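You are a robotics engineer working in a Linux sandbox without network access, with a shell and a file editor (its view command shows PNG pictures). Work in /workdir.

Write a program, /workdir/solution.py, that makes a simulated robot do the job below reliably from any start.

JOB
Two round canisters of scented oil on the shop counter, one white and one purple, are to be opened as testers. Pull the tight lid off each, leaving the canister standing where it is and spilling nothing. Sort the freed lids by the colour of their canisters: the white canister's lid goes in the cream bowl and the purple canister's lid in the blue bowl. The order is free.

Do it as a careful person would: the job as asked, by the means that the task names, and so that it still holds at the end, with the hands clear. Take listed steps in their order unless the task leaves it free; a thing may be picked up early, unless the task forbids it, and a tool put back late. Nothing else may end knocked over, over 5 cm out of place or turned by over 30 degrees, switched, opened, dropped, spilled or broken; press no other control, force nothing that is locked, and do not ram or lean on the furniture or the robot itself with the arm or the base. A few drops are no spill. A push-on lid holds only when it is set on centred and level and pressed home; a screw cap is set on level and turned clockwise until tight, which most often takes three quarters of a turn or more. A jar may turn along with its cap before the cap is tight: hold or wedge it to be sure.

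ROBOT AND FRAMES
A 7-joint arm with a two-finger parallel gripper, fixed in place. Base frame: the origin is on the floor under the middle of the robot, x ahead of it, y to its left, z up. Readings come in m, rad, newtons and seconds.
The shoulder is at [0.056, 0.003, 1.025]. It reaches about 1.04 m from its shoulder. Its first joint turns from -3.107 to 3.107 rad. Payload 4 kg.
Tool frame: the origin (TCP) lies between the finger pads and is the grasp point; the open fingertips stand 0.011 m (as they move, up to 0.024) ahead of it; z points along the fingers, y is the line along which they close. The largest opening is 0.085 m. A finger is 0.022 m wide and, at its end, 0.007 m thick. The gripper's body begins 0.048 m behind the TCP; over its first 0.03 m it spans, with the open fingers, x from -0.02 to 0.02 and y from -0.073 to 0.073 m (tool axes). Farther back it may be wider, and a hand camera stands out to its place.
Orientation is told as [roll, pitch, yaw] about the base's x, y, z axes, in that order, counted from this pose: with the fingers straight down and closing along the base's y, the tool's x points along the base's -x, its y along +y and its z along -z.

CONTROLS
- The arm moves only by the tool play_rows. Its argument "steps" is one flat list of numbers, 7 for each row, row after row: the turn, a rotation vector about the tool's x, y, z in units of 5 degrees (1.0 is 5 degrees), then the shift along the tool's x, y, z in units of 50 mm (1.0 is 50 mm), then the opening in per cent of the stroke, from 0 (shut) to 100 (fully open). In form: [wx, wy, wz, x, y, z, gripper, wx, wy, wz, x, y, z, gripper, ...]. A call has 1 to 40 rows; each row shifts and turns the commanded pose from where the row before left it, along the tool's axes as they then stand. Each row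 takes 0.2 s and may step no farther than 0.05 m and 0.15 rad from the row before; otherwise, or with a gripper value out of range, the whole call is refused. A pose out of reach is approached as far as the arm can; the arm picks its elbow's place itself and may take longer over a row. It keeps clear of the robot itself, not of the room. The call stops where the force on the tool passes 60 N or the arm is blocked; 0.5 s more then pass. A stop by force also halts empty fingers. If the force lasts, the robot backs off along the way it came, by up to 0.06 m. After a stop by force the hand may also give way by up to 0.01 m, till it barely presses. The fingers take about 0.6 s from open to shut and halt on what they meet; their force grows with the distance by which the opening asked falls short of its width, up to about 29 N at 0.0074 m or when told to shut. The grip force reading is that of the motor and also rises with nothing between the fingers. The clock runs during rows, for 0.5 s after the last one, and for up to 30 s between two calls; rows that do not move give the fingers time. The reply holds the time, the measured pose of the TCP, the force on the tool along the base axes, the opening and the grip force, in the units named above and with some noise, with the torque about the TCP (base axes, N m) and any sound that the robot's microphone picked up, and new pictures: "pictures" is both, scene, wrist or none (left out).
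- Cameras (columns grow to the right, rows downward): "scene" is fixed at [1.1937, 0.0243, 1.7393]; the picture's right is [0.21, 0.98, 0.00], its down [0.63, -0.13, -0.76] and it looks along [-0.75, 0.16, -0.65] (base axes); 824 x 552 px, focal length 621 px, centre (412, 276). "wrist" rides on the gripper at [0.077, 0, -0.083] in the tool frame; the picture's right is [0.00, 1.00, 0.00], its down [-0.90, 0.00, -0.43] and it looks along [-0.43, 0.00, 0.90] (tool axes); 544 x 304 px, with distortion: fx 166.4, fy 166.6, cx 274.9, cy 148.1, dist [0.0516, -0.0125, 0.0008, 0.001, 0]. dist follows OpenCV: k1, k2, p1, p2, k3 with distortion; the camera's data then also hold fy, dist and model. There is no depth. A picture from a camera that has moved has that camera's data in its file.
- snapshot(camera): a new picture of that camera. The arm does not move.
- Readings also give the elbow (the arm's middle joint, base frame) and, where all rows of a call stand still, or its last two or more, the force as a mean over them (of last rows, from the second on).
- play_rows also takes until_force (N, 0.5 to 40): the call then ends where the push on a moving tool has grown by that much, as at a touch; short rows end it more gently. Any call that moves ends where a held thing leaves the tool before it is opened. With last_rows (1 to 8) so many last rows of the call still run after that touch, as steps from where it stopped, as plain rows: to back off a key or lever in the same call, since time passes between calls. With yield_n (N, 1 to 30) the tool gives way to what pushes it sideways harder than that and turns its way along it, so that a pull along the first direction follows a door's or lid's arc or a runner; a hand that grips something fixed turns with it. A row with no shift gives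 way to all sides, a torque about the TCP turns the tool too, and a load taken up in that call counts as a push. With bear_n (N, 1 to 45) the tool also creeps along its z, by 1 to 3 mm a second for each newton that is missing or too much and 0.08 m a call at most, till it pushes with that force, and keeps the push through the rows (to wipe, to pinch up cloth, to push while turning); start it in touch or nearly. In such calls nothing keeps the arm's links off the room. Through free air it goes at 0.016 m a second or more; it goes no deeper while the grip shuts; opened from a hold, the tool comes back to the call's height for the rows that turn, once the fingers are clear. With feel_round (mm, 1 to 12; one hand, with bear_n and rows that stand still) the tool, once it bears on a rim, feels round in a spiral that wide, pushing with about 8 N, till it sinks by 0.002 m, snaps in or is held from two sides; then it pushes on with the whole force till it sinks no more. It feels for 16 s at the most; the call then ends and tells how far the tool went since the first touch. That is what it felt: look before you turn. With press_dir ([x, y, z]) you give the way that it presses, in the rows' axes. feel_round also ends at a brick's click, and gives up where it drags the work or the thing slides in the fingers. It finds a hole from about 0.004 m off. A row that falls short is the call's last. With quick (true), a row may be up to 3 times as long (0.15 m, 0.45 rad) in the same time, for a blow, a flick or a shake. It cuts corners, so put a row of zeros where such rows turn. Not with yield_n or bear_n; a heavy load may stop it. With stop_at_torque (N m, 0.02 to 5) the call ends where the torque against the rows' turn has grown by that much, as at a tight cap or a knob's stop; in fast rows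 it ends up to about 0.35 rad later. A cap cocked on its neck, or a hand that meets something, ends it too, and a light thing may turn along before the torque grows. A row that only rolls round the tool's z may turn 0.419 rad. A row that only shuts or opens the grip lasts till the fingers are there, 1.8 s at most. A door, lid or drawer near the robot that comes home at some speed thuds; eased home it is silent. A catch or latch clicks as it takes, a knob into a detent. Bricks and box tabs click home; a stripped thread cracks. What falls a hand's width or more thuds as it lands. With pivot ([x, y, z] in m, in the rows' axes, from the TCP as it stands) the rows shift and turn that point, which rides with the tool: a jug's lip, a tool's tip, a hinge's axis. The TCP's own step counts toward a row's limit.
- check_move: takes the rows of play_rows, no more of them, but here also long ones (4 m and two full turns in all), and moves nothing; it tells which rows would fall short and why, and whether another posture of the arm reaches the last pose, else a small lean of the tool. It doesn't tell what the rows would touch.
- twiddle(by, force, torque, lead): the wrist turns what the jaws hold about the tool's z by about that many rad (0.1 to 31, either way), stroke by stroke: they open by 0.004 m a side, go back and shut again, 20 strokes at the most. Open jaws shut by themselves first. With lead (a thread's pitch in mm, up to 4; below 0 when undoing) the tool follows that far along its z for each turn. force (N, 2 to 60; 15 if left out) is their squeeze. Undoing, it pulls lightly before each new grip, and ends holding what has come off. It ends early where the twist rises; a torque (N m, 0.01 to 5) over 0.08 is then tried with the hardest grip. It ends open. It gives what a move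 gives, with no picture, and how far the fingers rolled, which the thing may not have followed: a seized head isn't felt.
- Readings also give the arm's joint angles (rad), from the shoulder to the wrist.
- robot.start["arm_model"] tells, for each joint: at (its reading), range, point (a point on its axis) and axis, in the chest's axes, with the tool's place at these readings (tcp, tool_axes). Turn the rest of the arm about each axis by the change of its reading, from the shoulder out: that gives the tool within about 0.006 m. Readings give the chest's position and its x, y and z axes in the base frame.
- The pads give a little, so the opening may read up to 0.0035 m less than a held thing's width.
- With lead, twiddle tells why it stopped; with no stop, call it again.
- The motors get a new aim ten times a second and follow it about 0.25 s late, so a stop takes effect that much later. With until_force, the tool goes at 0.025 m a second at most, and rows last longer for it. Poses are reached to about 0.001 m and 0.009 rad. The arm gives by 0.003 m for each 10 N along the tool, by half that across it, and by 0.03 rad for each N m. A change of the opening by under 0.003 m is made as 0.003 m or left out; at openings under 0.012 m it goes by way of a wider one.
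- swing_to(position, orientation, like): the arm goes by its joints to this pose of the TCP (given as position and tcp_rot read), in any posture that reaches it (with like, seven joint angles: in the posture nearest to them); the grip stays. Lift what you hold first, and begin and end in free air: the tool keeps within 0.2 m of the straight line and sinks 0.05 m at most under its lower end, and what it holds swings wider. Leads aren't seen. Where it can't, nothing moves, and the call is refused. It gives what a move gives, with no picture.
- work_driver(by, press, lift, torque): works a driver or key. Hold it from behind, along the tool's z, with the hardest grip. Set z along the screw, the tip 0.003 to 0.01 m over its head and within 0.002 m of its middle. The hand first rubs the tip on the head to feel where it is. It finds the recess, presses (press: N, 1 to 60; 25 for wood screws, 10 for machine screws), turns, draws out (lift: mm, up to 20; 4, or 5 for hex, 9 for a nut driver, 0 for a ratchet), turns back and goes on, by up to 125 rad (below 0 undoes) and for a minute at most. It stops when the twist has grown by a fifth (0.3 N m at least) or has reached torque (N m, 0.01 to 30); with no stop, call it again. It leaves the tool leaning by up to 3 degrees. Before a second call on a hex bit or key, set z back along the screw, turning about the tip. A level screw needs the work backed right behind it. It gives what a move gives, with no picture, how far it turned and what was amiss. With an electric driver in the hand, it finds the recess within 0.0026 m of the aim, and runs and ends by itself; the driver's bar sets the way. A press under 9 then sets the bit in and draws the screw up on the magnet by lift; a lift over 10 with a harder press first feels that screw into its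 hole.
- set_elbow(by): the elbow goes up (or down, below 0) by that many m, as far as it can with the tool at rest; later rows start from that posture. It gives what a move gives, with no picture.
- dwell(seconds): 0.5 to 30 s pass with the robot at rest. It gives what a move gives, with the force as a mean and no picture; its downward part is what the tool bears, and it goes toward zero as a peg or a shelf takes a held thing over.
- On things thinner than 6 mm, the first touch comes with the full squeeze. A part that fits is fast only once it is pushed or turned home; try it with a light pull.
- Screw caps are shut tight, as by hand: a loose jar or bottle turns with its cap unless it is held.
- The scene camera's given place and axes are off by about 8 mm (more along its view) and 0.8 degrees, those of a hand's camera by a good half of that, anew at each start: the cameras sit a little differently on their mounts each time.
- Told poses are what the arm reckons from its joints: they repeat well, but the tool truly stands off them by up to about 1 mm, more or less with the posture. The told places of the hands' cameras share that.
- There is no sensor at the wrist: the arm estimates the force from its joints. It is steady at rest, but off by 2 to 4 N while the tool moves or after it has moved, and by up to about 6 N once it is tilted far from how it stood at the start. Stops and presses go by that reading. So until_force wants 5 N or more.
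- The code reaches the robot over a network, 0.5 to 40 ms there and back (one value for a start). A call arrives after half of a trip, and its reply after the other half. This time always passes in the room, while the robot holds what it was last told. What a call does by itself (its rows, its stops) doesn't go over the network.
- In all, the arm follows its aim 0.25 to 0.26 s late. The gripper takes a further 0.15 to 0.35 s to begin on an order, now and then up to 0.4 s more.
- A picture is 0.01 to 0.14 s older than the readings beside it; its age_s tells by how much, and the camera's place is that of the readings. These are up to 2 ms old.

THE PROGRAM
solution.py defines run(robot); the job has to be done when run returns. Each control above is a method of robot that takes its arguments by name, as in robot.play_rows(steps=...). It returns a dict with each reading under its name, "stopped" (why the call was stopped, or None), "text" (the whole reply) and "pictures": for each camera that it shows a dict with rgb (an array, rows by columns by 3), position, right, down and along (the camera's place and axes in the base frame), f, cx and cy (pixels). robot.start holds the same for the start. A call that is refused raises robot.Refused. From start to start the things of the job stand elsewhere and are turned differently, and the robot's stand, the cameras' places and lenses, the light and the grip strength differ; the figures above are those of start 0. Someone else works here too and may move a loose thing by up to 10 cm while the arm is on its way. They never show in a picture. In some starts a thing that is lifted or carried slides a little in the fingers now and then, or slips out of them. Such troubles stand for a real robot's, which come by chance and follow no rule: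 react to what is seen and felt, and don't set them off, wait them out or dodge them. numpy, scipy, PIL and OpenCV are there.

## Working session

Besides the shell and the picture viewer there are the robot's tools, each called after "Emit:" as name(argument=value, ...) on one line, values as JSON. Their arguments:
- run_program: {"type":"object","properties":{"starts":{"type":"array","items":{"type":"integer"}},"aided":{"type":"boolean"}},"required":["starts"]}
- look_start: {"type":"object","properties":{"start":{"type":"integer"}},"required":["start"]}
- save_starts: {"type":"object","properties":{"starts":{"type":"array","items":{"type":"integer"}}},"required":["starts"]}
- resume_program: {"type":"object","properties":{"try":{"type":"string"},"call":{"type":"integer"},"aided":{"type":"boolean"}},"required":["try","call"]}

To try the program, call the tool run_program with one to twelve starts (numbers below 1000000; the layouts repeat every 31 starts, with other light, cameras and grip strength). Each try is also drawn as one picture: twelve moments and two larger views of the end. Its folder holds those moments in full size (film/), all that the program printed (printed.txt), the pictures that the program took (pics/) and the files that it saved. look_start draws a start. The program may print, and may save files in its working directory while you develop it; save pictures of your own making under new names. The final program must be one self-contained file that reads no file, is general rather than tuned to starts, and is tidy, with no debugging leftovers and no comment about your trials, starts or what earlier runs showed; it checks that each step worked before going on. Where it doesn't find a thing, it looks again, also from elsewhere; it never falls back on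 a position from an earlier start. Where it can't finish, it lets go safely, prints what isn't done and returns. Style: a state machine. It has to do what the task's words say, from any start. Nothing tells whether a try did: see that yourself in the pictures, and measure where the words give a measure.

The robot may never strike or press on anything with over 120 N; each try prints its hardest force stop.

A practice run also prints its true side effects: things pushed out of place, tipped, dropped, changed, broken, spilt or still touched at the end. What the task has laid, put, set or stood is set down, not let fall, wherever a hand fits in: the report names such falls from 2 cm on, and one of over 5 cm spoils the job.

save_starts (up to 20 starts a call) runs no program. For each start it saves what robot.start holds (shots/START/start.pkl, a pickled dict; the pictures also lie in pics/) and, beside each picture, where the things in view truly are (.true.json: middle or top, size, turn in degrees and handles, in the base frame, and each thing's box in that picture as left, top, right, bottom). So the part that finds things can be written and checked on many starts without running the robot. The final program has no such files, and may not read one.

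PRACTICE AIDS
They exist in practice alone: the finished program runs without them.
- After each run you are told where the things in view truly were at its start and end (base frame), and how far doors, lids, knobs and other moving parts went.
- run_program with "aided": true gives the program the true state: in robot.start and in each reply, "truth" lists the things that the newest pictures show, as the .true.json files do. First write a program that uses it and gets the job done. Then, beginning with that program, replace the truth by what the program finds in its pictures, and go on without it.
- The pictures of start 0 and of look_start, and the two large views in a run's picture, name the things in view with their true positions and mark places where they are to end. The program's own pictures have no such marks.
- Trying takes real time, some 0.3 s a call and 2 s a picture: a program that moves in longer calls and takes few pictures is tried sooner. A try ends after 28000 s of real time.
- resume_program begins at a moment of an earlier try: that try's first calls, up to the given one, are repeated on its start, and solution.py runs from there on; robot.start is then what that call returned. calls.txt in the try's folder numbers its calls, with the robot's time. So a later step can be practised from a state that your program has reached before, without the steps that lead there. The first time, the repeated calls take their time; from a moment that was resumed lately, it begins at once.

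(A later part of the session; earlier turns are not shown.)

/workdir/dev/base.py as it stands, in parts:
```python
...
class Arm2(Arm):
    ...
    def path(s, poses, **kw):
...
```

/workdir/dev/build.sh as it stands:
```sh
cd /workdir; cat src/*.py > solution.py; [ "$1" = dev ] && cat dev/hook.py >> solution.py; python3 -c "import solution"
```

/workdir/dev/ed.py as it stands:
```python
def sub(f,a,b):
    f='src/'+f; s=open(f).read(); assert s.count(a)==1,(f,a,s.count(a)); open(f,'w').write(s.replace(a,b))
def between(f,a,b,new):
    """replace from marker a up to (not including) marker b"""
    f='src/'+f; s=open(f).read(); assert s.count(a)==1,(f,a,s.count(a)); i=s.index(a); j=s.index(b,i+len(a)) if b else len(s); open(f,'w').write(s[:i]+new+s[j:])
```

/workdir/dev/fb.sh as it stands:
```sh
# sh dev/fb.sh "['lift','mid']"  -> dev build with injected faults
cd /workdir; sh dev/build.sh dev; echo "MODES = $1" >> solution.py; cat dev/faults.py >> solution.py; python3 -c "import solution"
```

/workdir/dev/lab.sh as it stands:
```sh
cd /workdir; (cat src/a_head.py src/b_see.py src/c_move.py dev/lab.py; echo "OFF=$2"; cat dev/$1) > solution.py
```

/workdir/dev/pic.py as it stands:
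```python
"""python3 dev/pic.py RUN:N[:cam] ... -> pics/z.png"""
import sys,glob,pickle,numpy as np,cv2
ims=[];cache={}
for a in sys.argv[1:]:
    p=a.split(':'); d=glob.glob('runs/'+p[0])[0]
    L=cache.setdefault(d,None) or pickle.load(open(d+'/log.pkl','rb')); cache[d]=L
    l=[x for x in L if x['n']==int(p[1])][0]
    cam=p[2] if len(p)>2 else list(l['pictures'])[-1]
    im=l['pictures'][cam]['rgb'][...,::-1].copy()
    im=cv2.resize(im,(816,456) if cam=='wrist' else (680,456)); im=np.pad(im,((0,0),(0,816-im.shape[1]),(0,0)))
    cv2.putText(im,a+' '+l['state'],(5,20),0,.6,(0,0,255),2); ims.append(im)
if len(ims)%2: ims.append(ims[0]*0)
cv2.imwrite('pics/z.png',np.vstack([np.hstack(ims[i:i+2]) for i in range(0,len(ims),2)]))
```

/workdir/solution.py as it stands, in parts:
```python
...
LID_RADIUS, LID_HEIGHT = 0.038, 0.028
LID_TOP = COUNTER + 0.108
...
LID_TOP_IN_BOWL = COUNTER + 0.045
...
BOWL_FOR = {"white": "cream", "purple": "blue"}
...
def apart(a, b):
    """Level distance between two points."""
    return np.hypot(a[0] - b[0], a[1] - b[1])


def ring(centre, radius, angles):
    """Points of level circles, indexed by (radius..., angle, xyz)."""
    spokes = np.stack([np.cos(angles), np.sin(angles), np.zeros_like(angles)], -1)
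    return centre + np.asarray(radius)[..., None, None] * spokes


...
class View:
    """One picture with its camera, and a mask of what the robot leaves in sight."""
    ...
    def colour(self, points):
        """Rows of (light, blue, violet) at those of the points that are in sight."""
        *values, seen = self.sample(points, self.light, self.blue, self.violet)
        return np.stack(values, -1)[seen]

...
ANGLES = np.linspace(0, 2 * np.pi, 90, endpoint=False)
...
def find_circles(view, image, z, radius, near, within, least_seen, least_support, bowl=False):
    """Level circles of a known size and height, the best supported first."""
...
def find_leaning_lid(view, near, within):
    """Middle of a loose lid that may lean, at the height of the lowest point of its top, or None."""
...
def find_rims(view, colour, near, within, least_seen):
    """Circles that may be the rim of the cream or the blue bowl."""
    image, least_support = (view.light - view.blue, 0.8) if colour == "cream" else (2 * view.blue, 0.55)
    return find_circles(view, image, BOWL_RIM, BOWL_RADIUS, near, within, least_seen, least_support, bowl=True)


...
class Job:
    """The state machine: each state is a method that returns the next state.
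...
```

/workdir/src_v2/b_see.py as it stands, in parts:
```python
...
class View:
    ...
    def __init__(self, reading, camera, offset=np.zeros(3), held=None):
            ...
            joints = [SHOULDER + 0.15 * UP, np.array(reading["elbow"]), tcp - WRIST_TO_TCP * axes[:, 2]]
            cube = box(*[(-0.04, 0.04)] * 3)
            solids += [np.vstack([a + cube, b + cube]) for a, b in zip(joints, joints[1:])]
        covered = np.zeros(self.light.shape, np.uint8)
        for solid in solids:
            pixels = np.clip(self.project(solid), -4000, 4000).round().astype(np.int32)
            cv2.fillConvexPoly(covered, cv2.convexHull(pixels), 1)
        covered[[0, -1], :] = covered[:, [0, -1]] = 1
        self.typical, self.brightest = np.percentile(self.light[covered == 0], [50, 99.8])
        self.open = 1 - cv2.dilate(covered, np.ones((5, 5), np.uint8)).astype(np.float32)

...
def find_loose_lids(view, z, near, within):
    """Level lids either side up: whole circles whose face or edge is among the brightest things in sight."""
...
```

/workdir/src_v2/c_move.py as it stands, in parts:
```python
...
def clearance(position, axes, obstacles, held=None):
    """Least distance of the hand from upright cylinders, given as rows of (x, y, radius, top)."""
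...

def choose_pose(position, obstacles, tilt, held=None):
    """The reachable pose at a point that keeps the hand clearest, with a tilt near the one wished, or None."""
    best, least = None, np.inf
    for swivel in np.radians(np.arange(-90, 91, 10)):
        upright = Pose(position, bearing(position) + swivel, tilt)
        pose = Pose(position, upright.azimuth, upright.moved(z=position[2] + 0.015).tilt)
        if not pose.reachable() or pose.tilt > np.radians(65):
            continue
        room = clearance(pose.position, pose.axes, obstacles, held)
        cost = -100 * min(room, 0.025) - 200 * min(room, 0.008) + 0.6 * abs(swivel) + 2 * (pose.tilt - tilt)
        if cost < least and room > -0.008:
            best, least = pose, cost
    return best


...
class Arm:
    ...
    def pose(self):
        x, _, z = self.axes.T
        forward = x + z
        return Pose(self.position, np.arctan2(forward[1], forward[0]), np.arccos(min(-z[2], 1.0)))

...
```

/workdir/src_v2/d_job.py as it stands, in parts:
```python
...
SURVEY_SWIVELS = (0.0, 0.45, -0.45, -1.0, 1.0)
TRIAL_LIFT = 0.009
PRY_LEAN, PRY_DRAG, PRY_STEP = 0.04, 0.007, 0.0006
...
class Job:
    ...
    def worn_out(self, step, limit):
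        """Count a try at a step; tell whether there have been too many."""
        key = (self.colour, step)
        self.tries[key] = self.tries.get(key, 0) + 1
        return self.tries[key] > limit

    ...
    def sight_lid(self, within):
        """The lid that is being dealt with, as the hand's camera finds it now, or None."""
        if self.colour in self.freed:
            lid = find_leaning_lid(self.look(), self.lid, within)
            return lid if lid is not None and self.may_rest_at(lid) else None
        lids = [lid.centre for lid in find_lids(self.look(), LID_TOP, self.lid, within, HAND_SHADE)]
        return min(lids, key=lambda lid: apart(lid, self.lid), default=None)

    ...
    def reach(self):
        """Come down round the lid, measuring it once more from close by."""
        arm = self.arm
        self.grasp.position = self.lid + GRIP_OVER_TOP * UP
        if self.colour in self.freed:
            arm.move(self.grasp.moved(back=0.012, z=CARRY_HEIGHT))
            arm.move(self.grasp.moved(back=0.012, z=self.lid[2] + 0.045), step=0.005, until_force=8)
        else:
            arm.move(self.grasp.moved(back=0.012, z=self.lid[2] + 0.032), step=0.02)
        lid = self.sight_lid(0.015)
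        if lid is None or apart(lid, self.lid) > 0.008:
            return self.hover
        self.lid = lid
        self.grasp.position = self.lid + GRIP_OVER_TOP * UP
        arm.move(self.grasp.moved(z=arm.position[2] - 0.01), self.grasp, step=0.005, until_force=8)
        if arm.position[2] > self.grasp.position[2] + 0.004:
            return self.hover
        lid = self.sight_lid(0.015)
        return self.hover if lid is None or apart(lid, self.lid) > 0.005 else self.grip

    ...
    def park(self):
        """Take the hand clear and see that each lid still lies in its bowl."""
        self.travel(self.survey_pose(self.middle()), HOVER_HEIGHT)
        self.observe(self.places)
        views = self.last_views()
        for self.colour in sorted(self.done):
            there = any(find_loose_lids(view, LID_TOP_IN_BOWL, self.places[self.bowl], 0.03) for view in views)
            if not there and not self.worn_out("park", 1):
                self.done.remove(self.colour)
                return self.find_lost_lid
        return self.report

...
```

```bash
cd /workdir && sed -i 's/TRIAL_LIFT/FIRST_LIFT/g' src/d_job.py && python3 - <<'E'
import sys; sys.path.insert(0,'dev')
from ed import *
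sub('c_move.py','def choose_pose(position, obstacles, tilt, held=None):','def choose_pose(position, obstacles, tilt):')
sub('c_move.py','room = clearance(pose.position, pose.axes, obstacles, held)','room = clearance(pose.position, pose.axes, obstacles)')
sub('b_see.py','np.percentile(self.light[covered == 0], [50, 99.8])','np.percentile(self.light[covered == covered.min()], [50, 99.8])')
s=open('src/c_move.py').read().rstrip('\n')+'\n\n'; open('src/c_move.py','w').write(s)
s=open('src/d_job.py').read().lstrip('\n'); open('src/d_job.py','w').write('\n'+s)
sub('d_job.py','FIRST_LIFT = 0.009\n','FIRST_LIFT = 0.009                      # enough to see whether the canister comes along\n')
sub('d_job.py','''        for self.colour in sorted(self.done):
            there = any(find_loose_lids(view, LID_TOP_IN_BOWL, self.places[self.bowl], 0.03) for view in views)
            if not there and not self.worn_out("park", 1):
                self.done.remove(self.colour)
''','''        for colour in sorted(self.done):
            self.colour = colour
            there = any(find_loose_lids(view, LID_TOP_IN_BOWL, self.places[self.bowl], 0.03) for view in views)
            if not there and not self.worn_out("park", 1):
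                self.done.remove(colour)
''')
E
sh dev/fb.sh "['can','bowl','mid','lift','can']" && grep -c '' solution.py
```

```text
1154
```

Emit:
run_program(starts=[15,2,12,19,26], aided=true)

```text
start 15: the program ran to its end; ended at 134 s after 92 calls; force stops 0; side effects: none; picture: runs/033_start15/film.png
truly, at the start (base frame, m): lidded canister middle [0.441, 0.175, 1.128], turned -2.0 degrees; canister lid middle [0.441, 0.175, 1.173], turned -2.0 degrees; mixing bowl middle [0.596, 0.378, 1.104], turned 170.0 degrees; lidded canister middle [0.486, 0.025, 1.128], turned 139.0 degrees; canister lid middle [0.486, 0.025, 1.173], turned 139.0 degrees; mixing bowl middle [0.621, 0.127, 1.104], turned -99.0 degrees; marker pen middle [0.44, -0.266, 1.151], turned -90.0 degrees; pen pot middle [0.44, -0.254, 1.129], turned -100.0 degrees; tip cup middle [0.45, -0.352, 1.129], turned -90.0 degrees; marker cap middle [0.439, -0.266, 1.206], turned -90.0 degrees; marker pen middle [0.464, -0.24, 1.183], turned -90.0 degrees; marker pen middle [0.43, -0.178, 1.151], turned -90.0 degrees; pen pot middle [0.43, -0.166, 1.129], turned -100.0 degrees; marker cap middle [0.429, -0.178, 1.206], turned -90.0 degrees; marker pen middle [0.43, -0.152, 1.151], turned -90.0 degrees; marker cap middle [0.429, -0.152, 1.206], turned -90.0 degrees
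truly, at the end (base frame, m): lidded canister middle [0.442, 0.174, 1.128], turned -3.0 degrees; canister lid middle [0.596, 0.378, 1.108], turned 8.0 degrees; mixing bowl middle [0.596, 0.378, 1.104], turned 170.0 degrees; lidded canister middle [0.487, 0.027, 1.128], turned 139.0 degrees; canister lid middle [0.621, 0.127, 1.108], turned 146.0 degrees; mixing bowl middle [0.621, 0.127, 1.104], turned -99.0 degrees; marker cap middle [0.429, -0.152, 1.206], turned -90.0 degrees; marker cap middle [0.529, -0.137, 1.206], turned -90.0 degrees; marker cap middle [0.429, -0.178, 1.206], turned -90.0 degrees; marker cap middle [0.529, -0.163, 1.206], turned -90.0 degrees; marker pen middle [0.43, -0.152, 1.151], turned -90.0 degrees; marker pen middle [0.53, -0.137, 1.151], turned -90.0 degrees; marker cap middle [0.475, -0.239, 1.27], turned -90.0 degrees; marker pen middle [0.43, -0.178, 1.151], turned -90.0 degrees; pen pot middle [0.43, -0.166, 1.129], turned -100.0 degrees; small glass middle [0.48, 0.402, 1.119], turned -90.0 degrees
FAULTS {'white': 'bowl', 'purple': 'lift'}
BOWL [ 0.04101507 -0.04677979  0.        ]
DROP purple lift 0 4 [0.486, 0.0253, 1.2178] [([0.596, 0.378, 1.108], 1), ([0.487, 0.026, 1.174], 0)]
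Both canisters are open and each lid lies in its bowl.

start 2: the program ran to its end; ended at 139 s after 93 calls; force stops 0; side effects: none; picture: runs/033_start2/film.png
truly, at the start (base frame, m): lidded canister middle [0.878, 0.157, 1.128], turned -114.0 degrees; canister lid middle [0.878, 0.157, 1.173], turned -114.0 degrees; mixing bowl middle [0.796, -0.109, 1.104], turned -27.0 degrees; lidded canister middle [0.706, 0.24, 1.128], turned -105.0 degrees; canister lid middle [0.706, 0.24, 1.173], turned -105.0 degrees; mixing bowl middle [0.62, 0.011, 1.104], turned -114.0 degrees; pen pot middle [0.599, 0.278, 1.135], turned 125.0 degrees; marker cap middle [0.609, 0.269, 1.206], turned 135.0 degrees; marker cap middle [0.591, 0.287, 1.206], turned 135.0 degrees; marker pen middle [0.669, 0.349, 1.151], turned 135.0 degrees; marker pen middle [0.584, 0.387, 1.183], turned 135.0 degrees; pen pot middle [0.659, 0.359, 1.129], turned 125.0 degrees; marker cap middle [0.669, 0.35, 1.206], turned 135.0 degrees; marker cap middle [0.651, 0.368, 1.206], turned 135.0 degrees; marker cap middle [0.576, 0.378, 1.27], turned 135.0 degrees; pen pot middle [0.59, 0.414, 1.129], turned 125.0 degrees
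truly, at the end (base frame, m): lidded canister middle [0.878, 0.157, 1.128], turned -114.0 degrees; canister lid middle [0.794, -0.109, 1.107], turned -134.0 degrees; mixing bowl middle [0.796, -0.109, 1.104], turned -27.0 degrees; lidded canister middle [0.707, 0.242, 1.128], turned -104.0 degrees; canister lid middle [0.62, 0.01, 1.108], turned -122.0 degrees; mixing bowl middle [0.62, 0.011, 1.104], turned -114.0 degrees; marker cap middle [0.609, 0.269, 1.206], turned 135.0 degrees; marker cap middle [0.591, 0.287, 1.206], turned 135.0 degrees; marker pen middle [0.609, 0.268, 1.151], turned 135.0 degrees; marker pen middle [0.59, 0.286, 1.151], turned 135.0 degrees; marker cap middle [0.576, 0.378, 1.27], turned 135.0 degrees; pen pot middle [0.599, 0.278, 1.135], turned 125.0 degrees; marker cap middle [0.669, 0.35, 1.206], turned 135.0 degrees; marker cap middle [0.651, 0.368, 1.206], turned 135.0 degrees; marker pen middle [0.584, 0.387, 1.183], turned 135.0 degrees; marker pen middle [0.669, 0.349, 1.151], turned 135.0 degrees
FAULTS {'white': 'lift', 'purple': 'can'}
CAN [-0.08970033 -0.03117051  0.        ]
DROP white lift 2 4 [0.8785, 0.1569, 1.2352] [([0.879, 0.157, 1.174], 0), ([0.62, 0.01, 1.108], 1)]
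Both canisters are open and each lid lies in its bowl.

start 12: the program ran to its end; ended at 188 s after 103 calls; force stops 0; side effects: canister b/cap was dropped, not set down; canister lid was let fall 10 cm into its place; picture: runs/033_start12/film.png
truly, at the start (base frame, m): lidded canister middle [0.775, 0.083, 1.128], turned 130.0 degrees; canister lid middle [0.775, 0.083, 1.173], turned 130.0 degrees; mixing bowl middle [0.578, -0.07, 1.104], turned 90.0 degrees; lidded canister middle [0.757, 0.272, 1.128], turned -134.0 degrees; canister lid middle [0.757, 0.272, 1.173], turned -134.0 degrees; mixing bowl middle [0.537, 0.257, 1.104], turned 136.0 degrees; kraft gift box middle [0.55, -0.2, 1.135], turned 90.0 degrees; small glass middle [0.72, -0.116, 1.119], turned 90.0 degrees; marker cap middle [0.671, 0.423, 1.206], turned 90.0 degrees; pen pot middle [0.67, 0.437, 1.135], turned 80.0 degrees; kraft gift box middle [0.55, -0.3, 1.135], turned 90.0 degrees; marker pen middle [0.67, 0.449, 1.151], turned 90.0 degrees; marker cap middle [0.671, 0.449, 1.206], turned 90.0 degrees; marker pen middle [0.77, 0.438, 1.151], turned 90.0 degrees
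truly, at the end (base frame, m): lidded canister middle [0.775, 0.085, 1.128], turned 130.0 degrees; canister lid middle [0.578, -0.07, 1.107], turned 68.0 degrees; mixing bowl middle [0.578, -0.07, 1.104], turned 90.0 degrees; lidded canister middle [0.757, 0.274, 1.128], turned -134.0 degrees; canister lid middle [0.685, 0.267, 1.117], turned -53.0 degrees; mixing bowl middle [0.537, 0.257, 1.104], turned 136.0 degrees; kraft gift box middle [0.55, -0.2, 1.135], turned 90.0 degrees; small glass middle [0.72, -0.116, 1.119], turned 90.0 degrees
FAULTS {'white': 'mid', 'purple': 'mid'}
DROP white mid 6 15 [0.6357, -0.0127, 1.2369] [([0.661, -0.006, 1.093], 0), ([0.757, 0.272, 1.173], 0)]
DROP purple mid 6 14 [0.5883, 0.2545, 1.2351] [([0.578, -0.07, 1.107], 1), ([0.685, 0.267, 1.117], 130)]
Not done: the purple canister's lid is not in the blue bowl (the lid was lost).

start 19: the program ran to its end; ended at 112 s after 76 calls; force stops 0; side effects: none; picture: runs/033_start19/film.png
truly, at the start (base frame, m): lidded canister middle [0.578, -0.454, 1.128], turned 74.0 degrees; canister lid middle [0.578, -0.454, 1.173], turned 74.0 degrees; mixing bowl middle [0.433, -0.584, 1.104], turned -47.0 degrees; lidded canister middle [0.555, -0.208, 1.128], turned 61.0 degrees; canister lid middle [0.555, -0.208, 1.173], turned 61.0 degrees; mixing bowl middle [0.415, -0.415, 1.104], turned 158.0 degrees; pen pot middle [0.52, -0.05, 1.135], turned 80.0 degrees; marker pen middle [0.52, -0.038, 1.151], turned 90.0 degrees; marker cap middle [0.521, -0.038, 1.206], turned 90.0 degrees; marker cap middle [0.521, -0.064, 1.206], turned 90.0 degrees; marker pen middle [0.587, 0.038, 1.183], turned 90.0 degrees; pen pot middle [0.62, -0.036, 1.129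], turned 80.0 degrees; marker pen middle [0.62, -0.05, 1.151], turned 90.0 degrees; marker pen middle [0.62, -0.024, 1.151], turned 90.0 degrees; pen pot middle [0.61, 0.052, 1.129], turned 80.0 degrees; marker cap middle [0.575, 0.037, 1.27], turned 90.0 degrees
truly, at the end (base frame, m): lidded canister middle [0.579, -0.455, 1.128], turned 73.0 degrees; canister lid middle [0.434, -0.584, 1.107], turned 59.0 degrees; mixing bowl middle [0.433, -0.584, 1.104], turned -47.0 degrees; lidded canister middle [0.557, -0.208, 1.128], turned 59.0 degrees; canister lid middle [0.415, -0.416, 1.107], turned 29.0 degrees; mixing bowl middle [0.415, -0.415, 1.104], turned 158.0 degrees; marker cap middle [0.521, -0.064, 1.206], turned 90.0 degrees; marker cap middle [0.521, -0.038, 1.206], turned 90.0 degrees; marker pen middle [0.52, -0.038, 1.151], turned 90.0 degrees; pen pot middle [0.52, -0.05, 1.135], turned 80.0 degrees; marker cap middle [0.575, 0.037, 1.27], turned 90.0 degrees; marker cap middle [0.621, -0.05, 1.206], turned 90.0 degrees; marker cap middle [0.621, -0.024, 1.206], turned 90.0 degrees; marker pen middle [0.62, -0.05, 1.151], turned 90.0 degrees; marker pen middle [0.587, 0.038, 1.183], turned 90.0 degrees
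FAULTS {'white': 'bowl', 'purple': 'can'}
CAN [-0.04369559 -0.01493957  0.        ]
BOWL [0.02647165 0.0119605  0.        ]
Both canisters are open and each lid lies in its bowl.

start 26: the program ran to its end; ended at 282 s after 194 calls; force stops 0; side effects: canister lid was let fall 3 cm into its place; picture: runs/033_start26/film.png
truly, at the start (base frame, m): lidded canister middle [0.73, 0.17, 1.128], turned -124.0 degrees; canister lid middle [0.73, 0.17, 1.173], turned -124.0 degrees; mixing bowl middle [0.624, 0.022, 1.104], turned -134.0 degrees; lidded canister middle [0.564, 0.341, 1.128], turned -124.0 degrees; canister lid middle [0.564, 0.341, 1.173], turned -124.0 degrees; mixing bowl middle [0.454, 0.109, 1.104], turned -103.0 degrees; small glass middle [0.854, -0.03, 1.119], turned 135.0 degrees; marker pen middle [0.437, 0.317, 1.151], turned 135.0 degrees; marker cap middle [0.438, 0.317, 1.206], turned 135.0 degrees; pen pot middle [0.427, 0.327, 1.135], turned 125.0 degrees; marker pen middle [0.419, 0.335, 1.151], turned 135.0 degrees; marker cap middle [0.419, 0.336, 1.206], turned 135.0 degrees
truly, at the end (base frame, m): lidded canister middle [0.731, 0.17, 1.128], turned -124.0 degrees; canister lid middle [0.727, 0.17, 1.181], turned -123.0 degrees; mixing bowl middle [0.624, 0.022, 1.104], turned -134.0 degrees; lidded canister middle [0.564, 0.342, 1.128], turned -125.0 degrees; canister lid middle [0.454, 0.109, 1.107], turned 148.0 degrees; mixing bowl middle [0.454, 0.109, 1.104], turned -103.0 degrees; marker cap middle [0.438, 0.317, 1.206], turned 135.0 degrees; marker cap middle [0.419, 0.336, 1.206], turned 135.0 degrees; marker pen middle [0.437, 0.317, 1.151], turned 135.0 degrees; marker pen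 middle [0.419, 0.335, 1.151], turned 135.0 degrees; pen pot middle [0.427, 0.327, 1.135], turned 125.0 degrees; marker cap middle [0.403, 0.427, 1.27], turned 135.0 degrees; marker cap middle [0.498, 0.399, 1.206], turned 135.0 degrees; marker cap middle [0.479, 0.417, 1.206], turned 135.0 degrees; marker pen middle [0.497, 0.398, 1.151], turned 135.0 degrees; marker pen middle [0.412, 0.436, 1.183], turned 135.0 degrees
FAULTS {'white': 'lift', 'purple': 'can'}
CAN [-0.07267077  0.06580131  0.        ]
DROP white lift 2 4 [0.7295, 0.1704, 1.2359] [([0.727, 0.17, 1.181], 14), ([0.454, 0.109, 1.107], 1)]
Not done: the white canister's lid is not in the cream bowl (the hand could not be set round the lid).
```

```bash
cd /workdir; sh dev/build.sh; cut -c1-1100 runs/033_start26/trace.txt; python3 - <<'E'
import pickle,numpy as np
np.set_printoptions(precision=4,suppress=True)
L=pickle.load(open('runs/033_start26/log.pkl','rb'))
k=0
for l in L:
    if l['n']>55 and k<26:
        k+=1
        print(l['n'],l['state'],np.array(l['position']),list(l.get('pictures') or {}),(l.get('stopped') or '')[:30],l['finger_gap'],*[A['lid'] for A in l.get('after',[])][:1])
E
```

```text
unfold:1 survey:3 choose:5 hover:5 find_moved_canister:7 hover:9 calibrate:11 hover:17 reach:19 grip:23 pry:24[pop#27] lift:29 carry:33 set_down:35 release:38 check:40 choose:42 hover:42 reach:44 grip:48 pry:49[pop#52] lift:54[STOP#57(injected drop)] find_lost_lid:58 hover:62 reach:64 hover:69 reach:71 hover:76 reach:78 hover:83 reach:85 hover:90 reach:92 hover:97 reach:99 hover:104 reach:106 hover:111 reach:113 hover:118 reach:120 hover:125 reach:127 hover:132 reach:134 hover:139 reach:141 hover:146 reach:148 hover:153 reach:155 hover:160 reach:162 hover:167 choose:167 park:167 report:169
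56 lift [0.7313 0.1701 1.2003] ['scene']  0.0759
57 lift [0.7295 0.1704 1.2359] ['scene', 'wrist'] injected drop 0.0713 [0.7298 0.1703 1.187 ]
58 find_lost_lid [0.7295 0.1703 1.2359] []  0.0713
59 find_lost_lid [0.7296 0.1702 1.237 ] []  0.0851
60 find_lost_lid [0.6706 0.1558 1.2718] []  0.0851
61 find_lost_lid [0.6708 0.1558 1.2717] ['scene', 'wrist']  0.0851 [0.7257 0.1687 1.1905]
62 hover [0.6672 0.1546 1.2724] []  0.0851
63 hover [0.6671 0.1544 1.2726] ['wrist']  0.0851 [0.7259 0.1699 1.1951]
64 reach [0.714  0.167  1.2377] []  0.0851
65 reach [0.7143 0.1668 1.24  ] []  0.0851
66 reach [0.7142 0.167  1.2403] ['wrist']  0.0851
67 reach [0.7239 0.1705 1.1866] []  0.0851
68 reach [0.7238 0.1705 1.1871] ['wrist']  0.0851 [0.724  0.1702 1.184 ]
69 hover [0.6661 0.1556 1.2727] []  0.0851
70 hover [0.6657 0.1556 1.2726] ['wrist']  0.0851 [0.7261 0.1701 1.1949]
71 reach [0.7146 0.1673 1.236 ] []  0.0851
72 reach [0.7144 0.1672 1.2397] []  0.0851
73 reach [0.7142 0.1673 1.2402] ['wrist']  0.0851
74 reach [0.7244 0.1699 1.186 ] []  0.0851
75 reach [0.7245 0.1703 1.1861] ['wrist']  0.0851 [0.7239 0.1701 1.1836]
76 hover [0.6653 0.1555 1.2721] []  0.0851
77 hover [0.6656 0.1559 1.2722] ['wrist']  0.0851 [0.7259 0.1699 1.1952]
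78 reach [0.7132 0.1668 1.2371] []  0.0851
79 reach [0.7142 0.1671 1.2399] []  0.0851
80 reach [0.7141 0.1672 1.2402] ['wrist']  0.0851
81 reach [0.7242 0.1703 1.1862] []  0.0851
```

View /workdir/runs/033_start12/film.png

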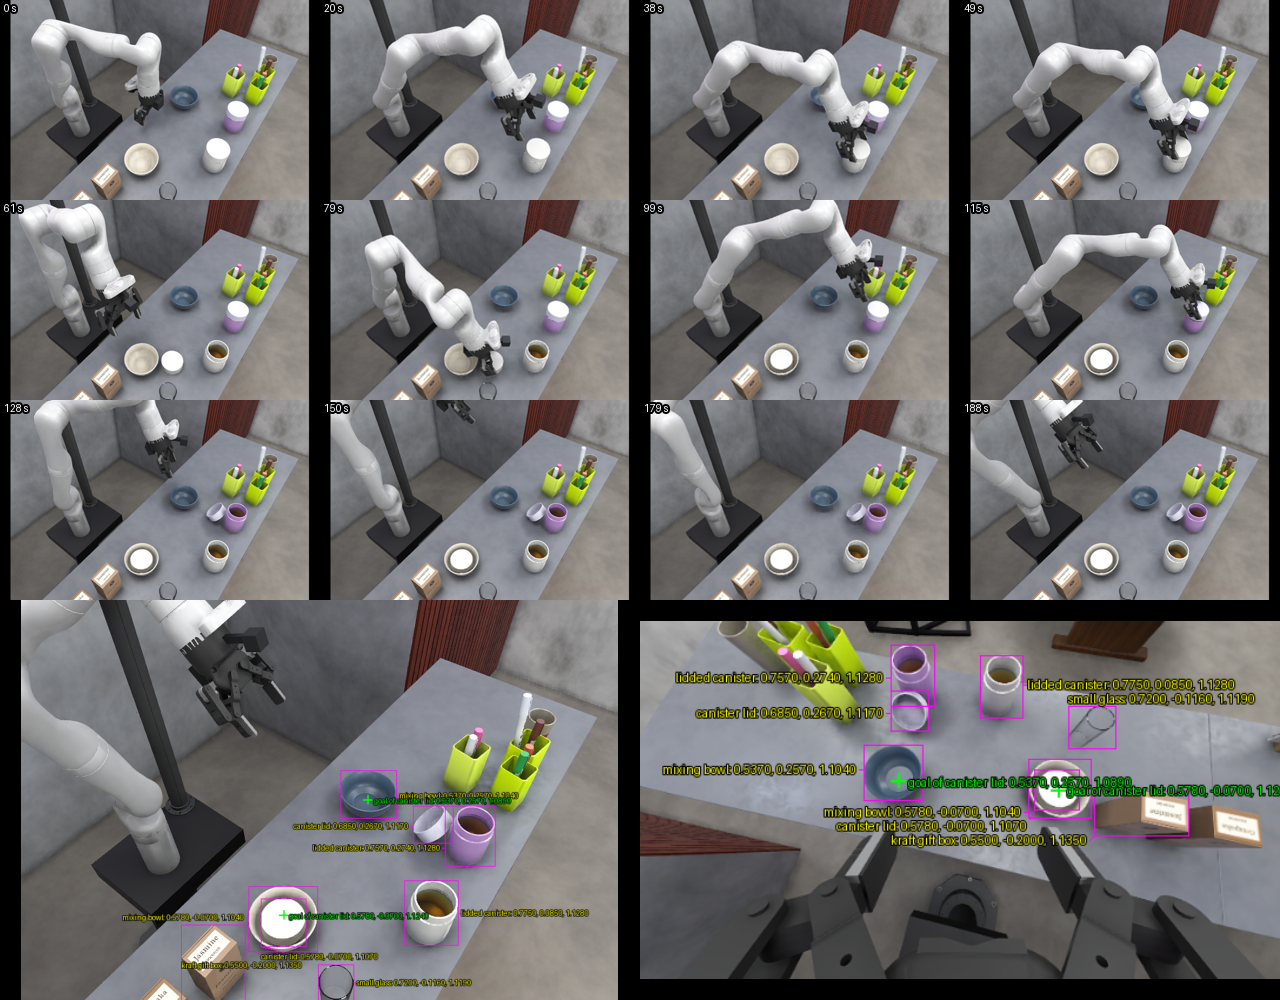

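```bash
cd /workdir && python3 - <<'E'
import sys,pickle; sys.path.insert(0,'.')
from solution import *
np.set_printoptions(precision=4,suppress=True)
L={l['n']:l for l in pickle.load(open('runs/033_start26/log.pkl','rb'))}
for n in (66,68,75):
    l=L[n]; v=View(l,'wrist',l['off']['wrist'])
    print(n,find_leaning_lid(v,np.array([.724,.1702,1.184]),.015),[(c.centre,round(c.radius,4),round(c.support,2),round(c.seen,2)) for c in find_circles(v,v.light,1.19,LID_RADIUS,np.array([.724,.1702,1.184]),.02,.3,.4)],[(t['centre'],t['tilt']) for t in l['truth'] if t['name']=='canister lid'][:1])
E
python3 dev/pic.py 033_start26:66:wrist 033_start26:68:wrist
```

```text
66 [0.7255 0.1709 1.186 ] [(array([0.7273, 0.1699, 1.19  ]), np.float64(0.0385), np.float64(0.81), np.float64(1.0))] [([0.727, 0.17, 1.181], 14)]
68 None [(array([0.7283, 0.169 , 1.19  ]), np.float64(0.0378), np.float64(0.72), np.float64(0.8))] [([0.727, 0.17, 1.181], 14)]
75 None [(array([0.7281, 0.1706, 1.19  ]), np.float64(0.0377), np.float64(0.71), np.float64(0.8))] [([0.727, 0.17, 1.181], 14)]
```

View /workdir/pics/z.png

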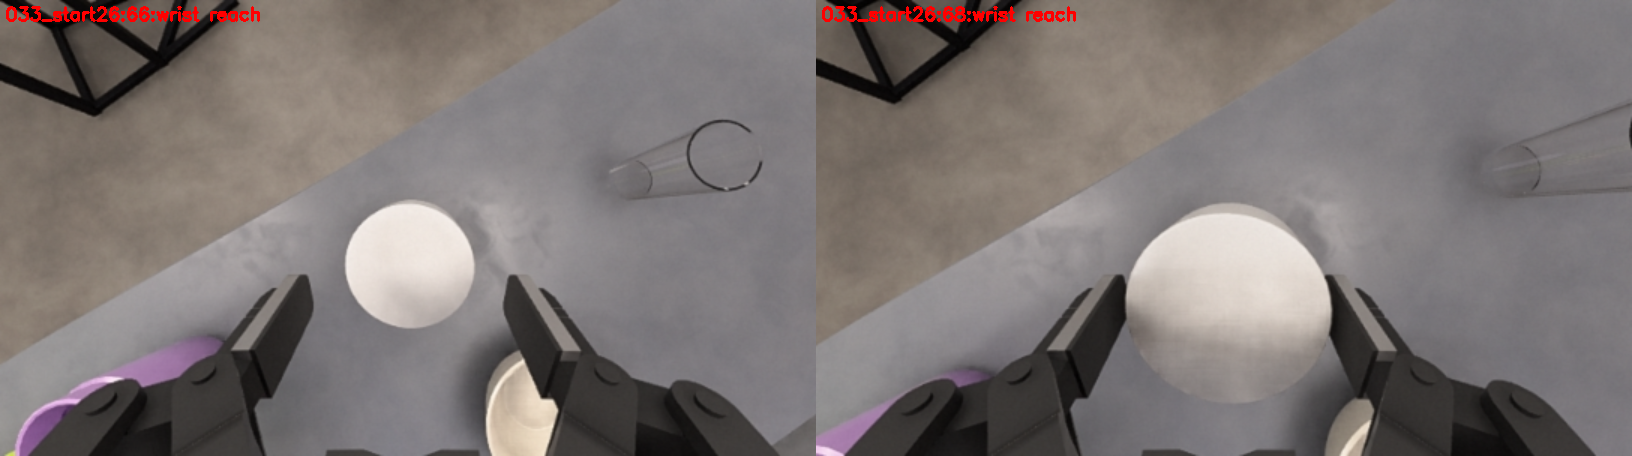

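```bash
cd /workdir && python3 - <<'E'
import sys; sys.path.insert(0,'dev')
from ed import *
sub('d_job.py','''        lid = self.sight_lid(0.015)
        return self.hover if lid is None or apart(lid, self.lid) > 0.005 else self.grip
''','''        lid = self.sight_lid(0.03)      # the hand's shadow may hide the lid's edge here: then the grip tells
        return self.hover if lid is not None and apart(lid, self.lid) > 0.005 else self.grip
''')
E
sh dev/build.sh; cat > dev/t_marg.py <<'E'
import sys,pickle,glob,collections; sys.path[:0]=['.','dev']
from solution import *
from multiprocessing import Pool
def one(d):
    L=pickle.load(open(d+'/log.pkl','rb')); out=[]; pend=[]
    for l in L:
        if 'wrist' in (l.get('pictures') or {}) and l['state'] in('hover','calibrate','reach','carry','set_down'): pend.append(l)
        for A in l.get('after',[])[:1]:
            for i,p in enumerate(pend):
                v=View(p,'wrist',p['off']['wrist'],p['held'])
                if p['state'] in('carry','set_down'):
                    b=BOWL_FOR[A['colour']]; cs=find_rims(v,b,A['places'][b],.02,.25); key=p['state']+' '+b; sp=0
                else:
                    cs=find_circles(v,v.light,LID_TOP,LID_RADIUS,A['lid'],.03,.3,.4); key=p['state']+(str(i) if p['state']=='reach' else '')
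                    if cs:
                        f=v.colour(ring(cs[0].centre,cs[0].radius*np.linspace(.1,.8,6),ANGLES))[:,0]; sp=np.diff(np.percentile(f,[10,90]))[0]
                if cs: out.append((key,cs[0].support,cs[0].seen,sp))
                else: print('none',d,p['n'],key)
            pend=[]
    return out
with Pool(2) as p: R=[x for r in p.map(one,[d for d in sorted(glob.glob('runs/*')) if int(d[5:8]) in (23,24,25,30,31,32)]) for x in r]
for k in sorted({r[0] for r in R}):
    a=np.array([r[1:] for r in R if r[0]==k]); print(k,len(a),'support',np.percentile(a[:,0],[0,5,50]).round(2),'seen',a[:,1].min().round(2),'spread',np.percentile(a[:,2],[50,95,100]).round(2))
E
python3 dev/t_marg.py
```

```text
none runs/031_start1038 37 hover
none runs/031_start1038 41 hover
calibrate 177 support [0.97 0.98 1.  ] seen 0.89 spread [0.01 0.04 0.06]
carry blue 60 support [0.93 0.98 1.  ] seen 0.39 spread [0. 0. 0.]
carry cream 61 support [1. 1. 1.] seen 0.39 spread [0. 0. 0.]
hover 179 support [0.98 1.   1.  ] seen 1.0 spread [0.01 0.03 0.07]
reach0 117 support [0.92 1.   1.  ] seen 1.0 spread [0.11 0.22 0.28]
reach1 117 support [0.9  0.94 1.  ] seen 0.64 spread [0.32 0.43 0.51]
set_down blue 36 support [0.89 0.93 1.  ] seen 0.37 spread [0. 0. 0.]
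set_down cream 35 support [0.95 1.   1.  ] seen 0.37 spread [0. 0. 0.]
```

```bash
cd /workdir; sh dev/fb.sh "['can','bowl','mid','lift','can']"
```

```text
(no output)
```

Emit:
run_program(starts=[26], aided=true)

```text
start 26: the program ran to its end; ended at 137 s after 94 calls; force stops 0; side effects: none; picture: runs/034_start26/film.png
truly, at the start (base frame, m): lidded canister middle [0.73, 0.17, 1.128], turned -124.0 degrees; canister lid middle [0.73, 0.17, 1.173], turned -124.0 degrees; mixing bowl middle [0.624, 0.022, 1.104], turned -134.0 degrees; lidded canister middle [0.564, 0.341, 1.128], turned -124.0 degrees; canister lid middle [0.564, 0.341, 1.173], turned -124.0 degrees; mixing bowl middle [0.454, 0.109, 1.104], turned -103.0 degrees; small glass middle [0.854, -0.03, 1.119], turned 135.0 degrees; marker pen middle [0.437, 0.317, 1.151], turned 135.0 degrees; marker cap middle [0.438, 0.317, 1.206], turned 135.0 degrees; pen pot middle [0.427, 0.327, 1.135], turned 125.0 degrees; marker pen middle [0.419, 0.335, 1.151], turned 135.0 degrees; marker cap middle [0.419, 0.336, 1.206], turned 135.0 degrees
truly, at the end (base frame, m): lidded canister middle [0.73, 0.172, 1.128], turned -123.0 degrees; canister lid middle [0.624, 0.022, 1.107], turned -137.0 degrees; mixing bowl middle [0.624, 0.022, 1.104], turned -134.0 degrees; lidded canister middle [0.563, 0.341, 1.128], turned -125.0 degrees; canister lid middle [0.454, 0.108, 1.108], turned 147.0 degrees; mixing bowl middle [0.454, 0.109, 1.104], turned -103.0 degrees; marker cap middle [0.438, 0.317, 1.206], turned 135.0 degrees; marker cap middle [0.419, 0.336, 1.206], turned 135.0 degrees; marker pen middle [0.437, 0.317, 1.151], turned 135.0 degrees; marker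 pen middle [0.419, 0.335, 1.151], turned 135.0 degrees; marker cap middle [0.403, 0.427, 1.27], turned 135.0 degrees; pen pot middle [0.427, 0.327, 1.135], turned 125.0 degrees; marker cap middle [0.498, 0.399, 1.206], turned 135.0 degrees; marker cap middle [0.479, 0.417, 1.206], turned 135.0 degrees; marker pen middle [0.497, 0.398, 1.151], turned 135.0 degrees; marker pen middle [0.412, 0.436, 1.183], turned 135.0 degrees
FAULTS {'white': 'lift', 'purple': 'can'}
CAN [-0.07267077  0.06580131  0.        ]
DROP white lift 2 4 [0.7306, 0.1706, 1.2366] [([0.73, 0.172, 1.174], 0), ([0.454, 0.108, 1.108], 1)]
Both canisters are open and each lid lies in its bowl.
```

```bash
cd /workdir && grep -n "" runs/033_start26/calls.txt | sed -n 58,70p | cut -c1-130; python3 - <<'E'
import pickle,numpy as np
L=pickle.load(open('runs/033_start26/log.pkl','rb'))
l=[x for x in L if x['n']==57][0]; A=l['after'][0]; print(l['time_s'])
open('dev/res26.py','w').write('''

def run(robot):
    job = Job(robot); job.places = {k: np.array(v) for k, v in %r.items()}; job.offset = {k: np.array(v) for k, v in %r.items()}
    job.calibrated = True; job.colour = 'white'; job.freed = {'white', 'purple'}; job.done = {'purple'}; job.lid = np.array(%r)
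    state = job.find_lost_lid
    while state: print(state.__name__, end=' '); state = state()
''' % ({k:v.tolist() for k,v in A['places'].items()},{k:v.tolist() for k,v in A['off'].items()},A['lid'].tolist()))
E
sh dev/build.sh; cat dev/res26.py >> solution.py
```

```text
58:58 95.8 s play_rows
59:59 101.3 s play_rows
60:60 102.4 s play_rows
61:61 103.1 s play_rows
62:62 104.3 s play_rows
63:63 105.0 s play_rows
64:64 106.9 s play_rows
65:65 108.2 s play_rows
66:66 109.7 s play_rows
67:67 110.4 s play_rows
68:68 111.8 s play_rows
69:69 111.8 s check_move
70:70 113.5 s play_rows
109.7
```

Emit:
resume_program(try="033_start26", call=66)

```text
start 26: the program ran to its end; ended at 150 s after 31 calls; force stops 0; side effects: none; picture: runs/035_start26/film.png
truly, at the start (base frame, m): lidded canister middle [0.73, 0.17, 1.128], turned -124.0 degrees; canister lid middle [0.73, 0.17, 1.173], turned -124.0 degrees; mixing bowl middle [0.624, 0.022, 1.104], turned -134.0 degrees; lidded canister middle [0.564, 0.341, 1.128], turned -124.0 degrees; canister lid middle [0.564, 0.341, 1.173], turned -124.0 degrees; mixing bowl middle [0.454, 0.109, 1.104], turned -103.0 degrees; small glass middle [0.854, -0.03, 1.119], turned 135.0 degrees; marker pen middle [0.437, 0.317, 1.151], turned 135.0 degrees; marker cap middle [0.438, 0.317, 1.206], turned 135.0 degrees; pen pot middle [0.427, 0.327, 1.135], turned 125.0 degrees; marker pen middle [0.419, 0.335, 1.151], turned 135.0 degrees; marker cap middle [0.419, 0.336, 1.206], turned 135.0 degrees
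truly, at the end (base frame, m): lidded canister middle [0.731, 0.17, 1.128], turned -124.0 degrees; canister lid middle [0.628, 0.023, 1.107], turned -143.0 degrees; mixing bowl middle [0.624, 0.022, 1.104], turned -134.0 degrees; lidded canister middle [0.564, 0.342, 1.128], turned -125.0 degrees; canister lid middle [0.454, 0.109, 1.107], turned 148.0 degrees; mixing bowl middle [0.454, 0.109, 1.104], turned -103.0 degrees; marker cap middle [0.438, 0.317, 1.206], turned 135.0 degrees; marker cap middle [0.419, 0.336, 1.206], turned 135.0 degrees; marker pen middle [0.437, 0.317, 1.151], turned 135.0 degrees; marker pen middle [0.419, 0.335, 1.151], turned 135.0 degrees; pen pot middle [0.427, 0.327, 1.135], turned 125.0 degrees; marker cap middle [0.403, 0.427, 1.27], turned 135.0 degrees; marker cap middle [0.498, 0.399, 1.206], turned 135.0 degrees; marker cap middle [0.479, 0.417, 1.206], turned 135.0 degrees; marker pen middle [0.497, 0.398, 1.151], turned 135.0 degrees; marker pen middle [0.412, 0.436, 1.183], turned 135.0 degrees
find_lost_lid hover reach grip lift carry set_down release check choose park report Both canisters are open and each lid lies in its bowl.
```

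```bash
cd /workdir && sh dev/build.sh && rm -rf src_v3 && cp -r src src_v3; tail -12 solution.py; grep -nE "^(import|from) |open\(|truth|pickle|FAULT|print\(" solution.py; awk 'length>120' solution.py | wc -l; md5sum solution.py
```

```text
        return self.report

    def report(self):
        for colour, reason in self.failed.items():
            print(f"Not done: the {colour} canister's lid is not in the {BOWL_FOR[colour]} bowl ({reason}).")
        if not self.failed:
            print("Both canisters are open and each lid lies in its bowl.")
        return None


def run(robot):
    Job(robot).run()
8:import copy
9:import itertools
10:import re
11:from dataclasses import dataclass
13:import cv2
14:import numpy as np
15:from scipy.spatial.transform import Rotation
1067:            print(f"Not done: the {colour} canister's lid is not in the {BOWL_FOR[colour]} bowl ({reason}).")
1069:            print("Both canisters are open and each lid lies in its bowl.")
0
2504594c0e60318bf7143cacbf9da50e  solution.py
```

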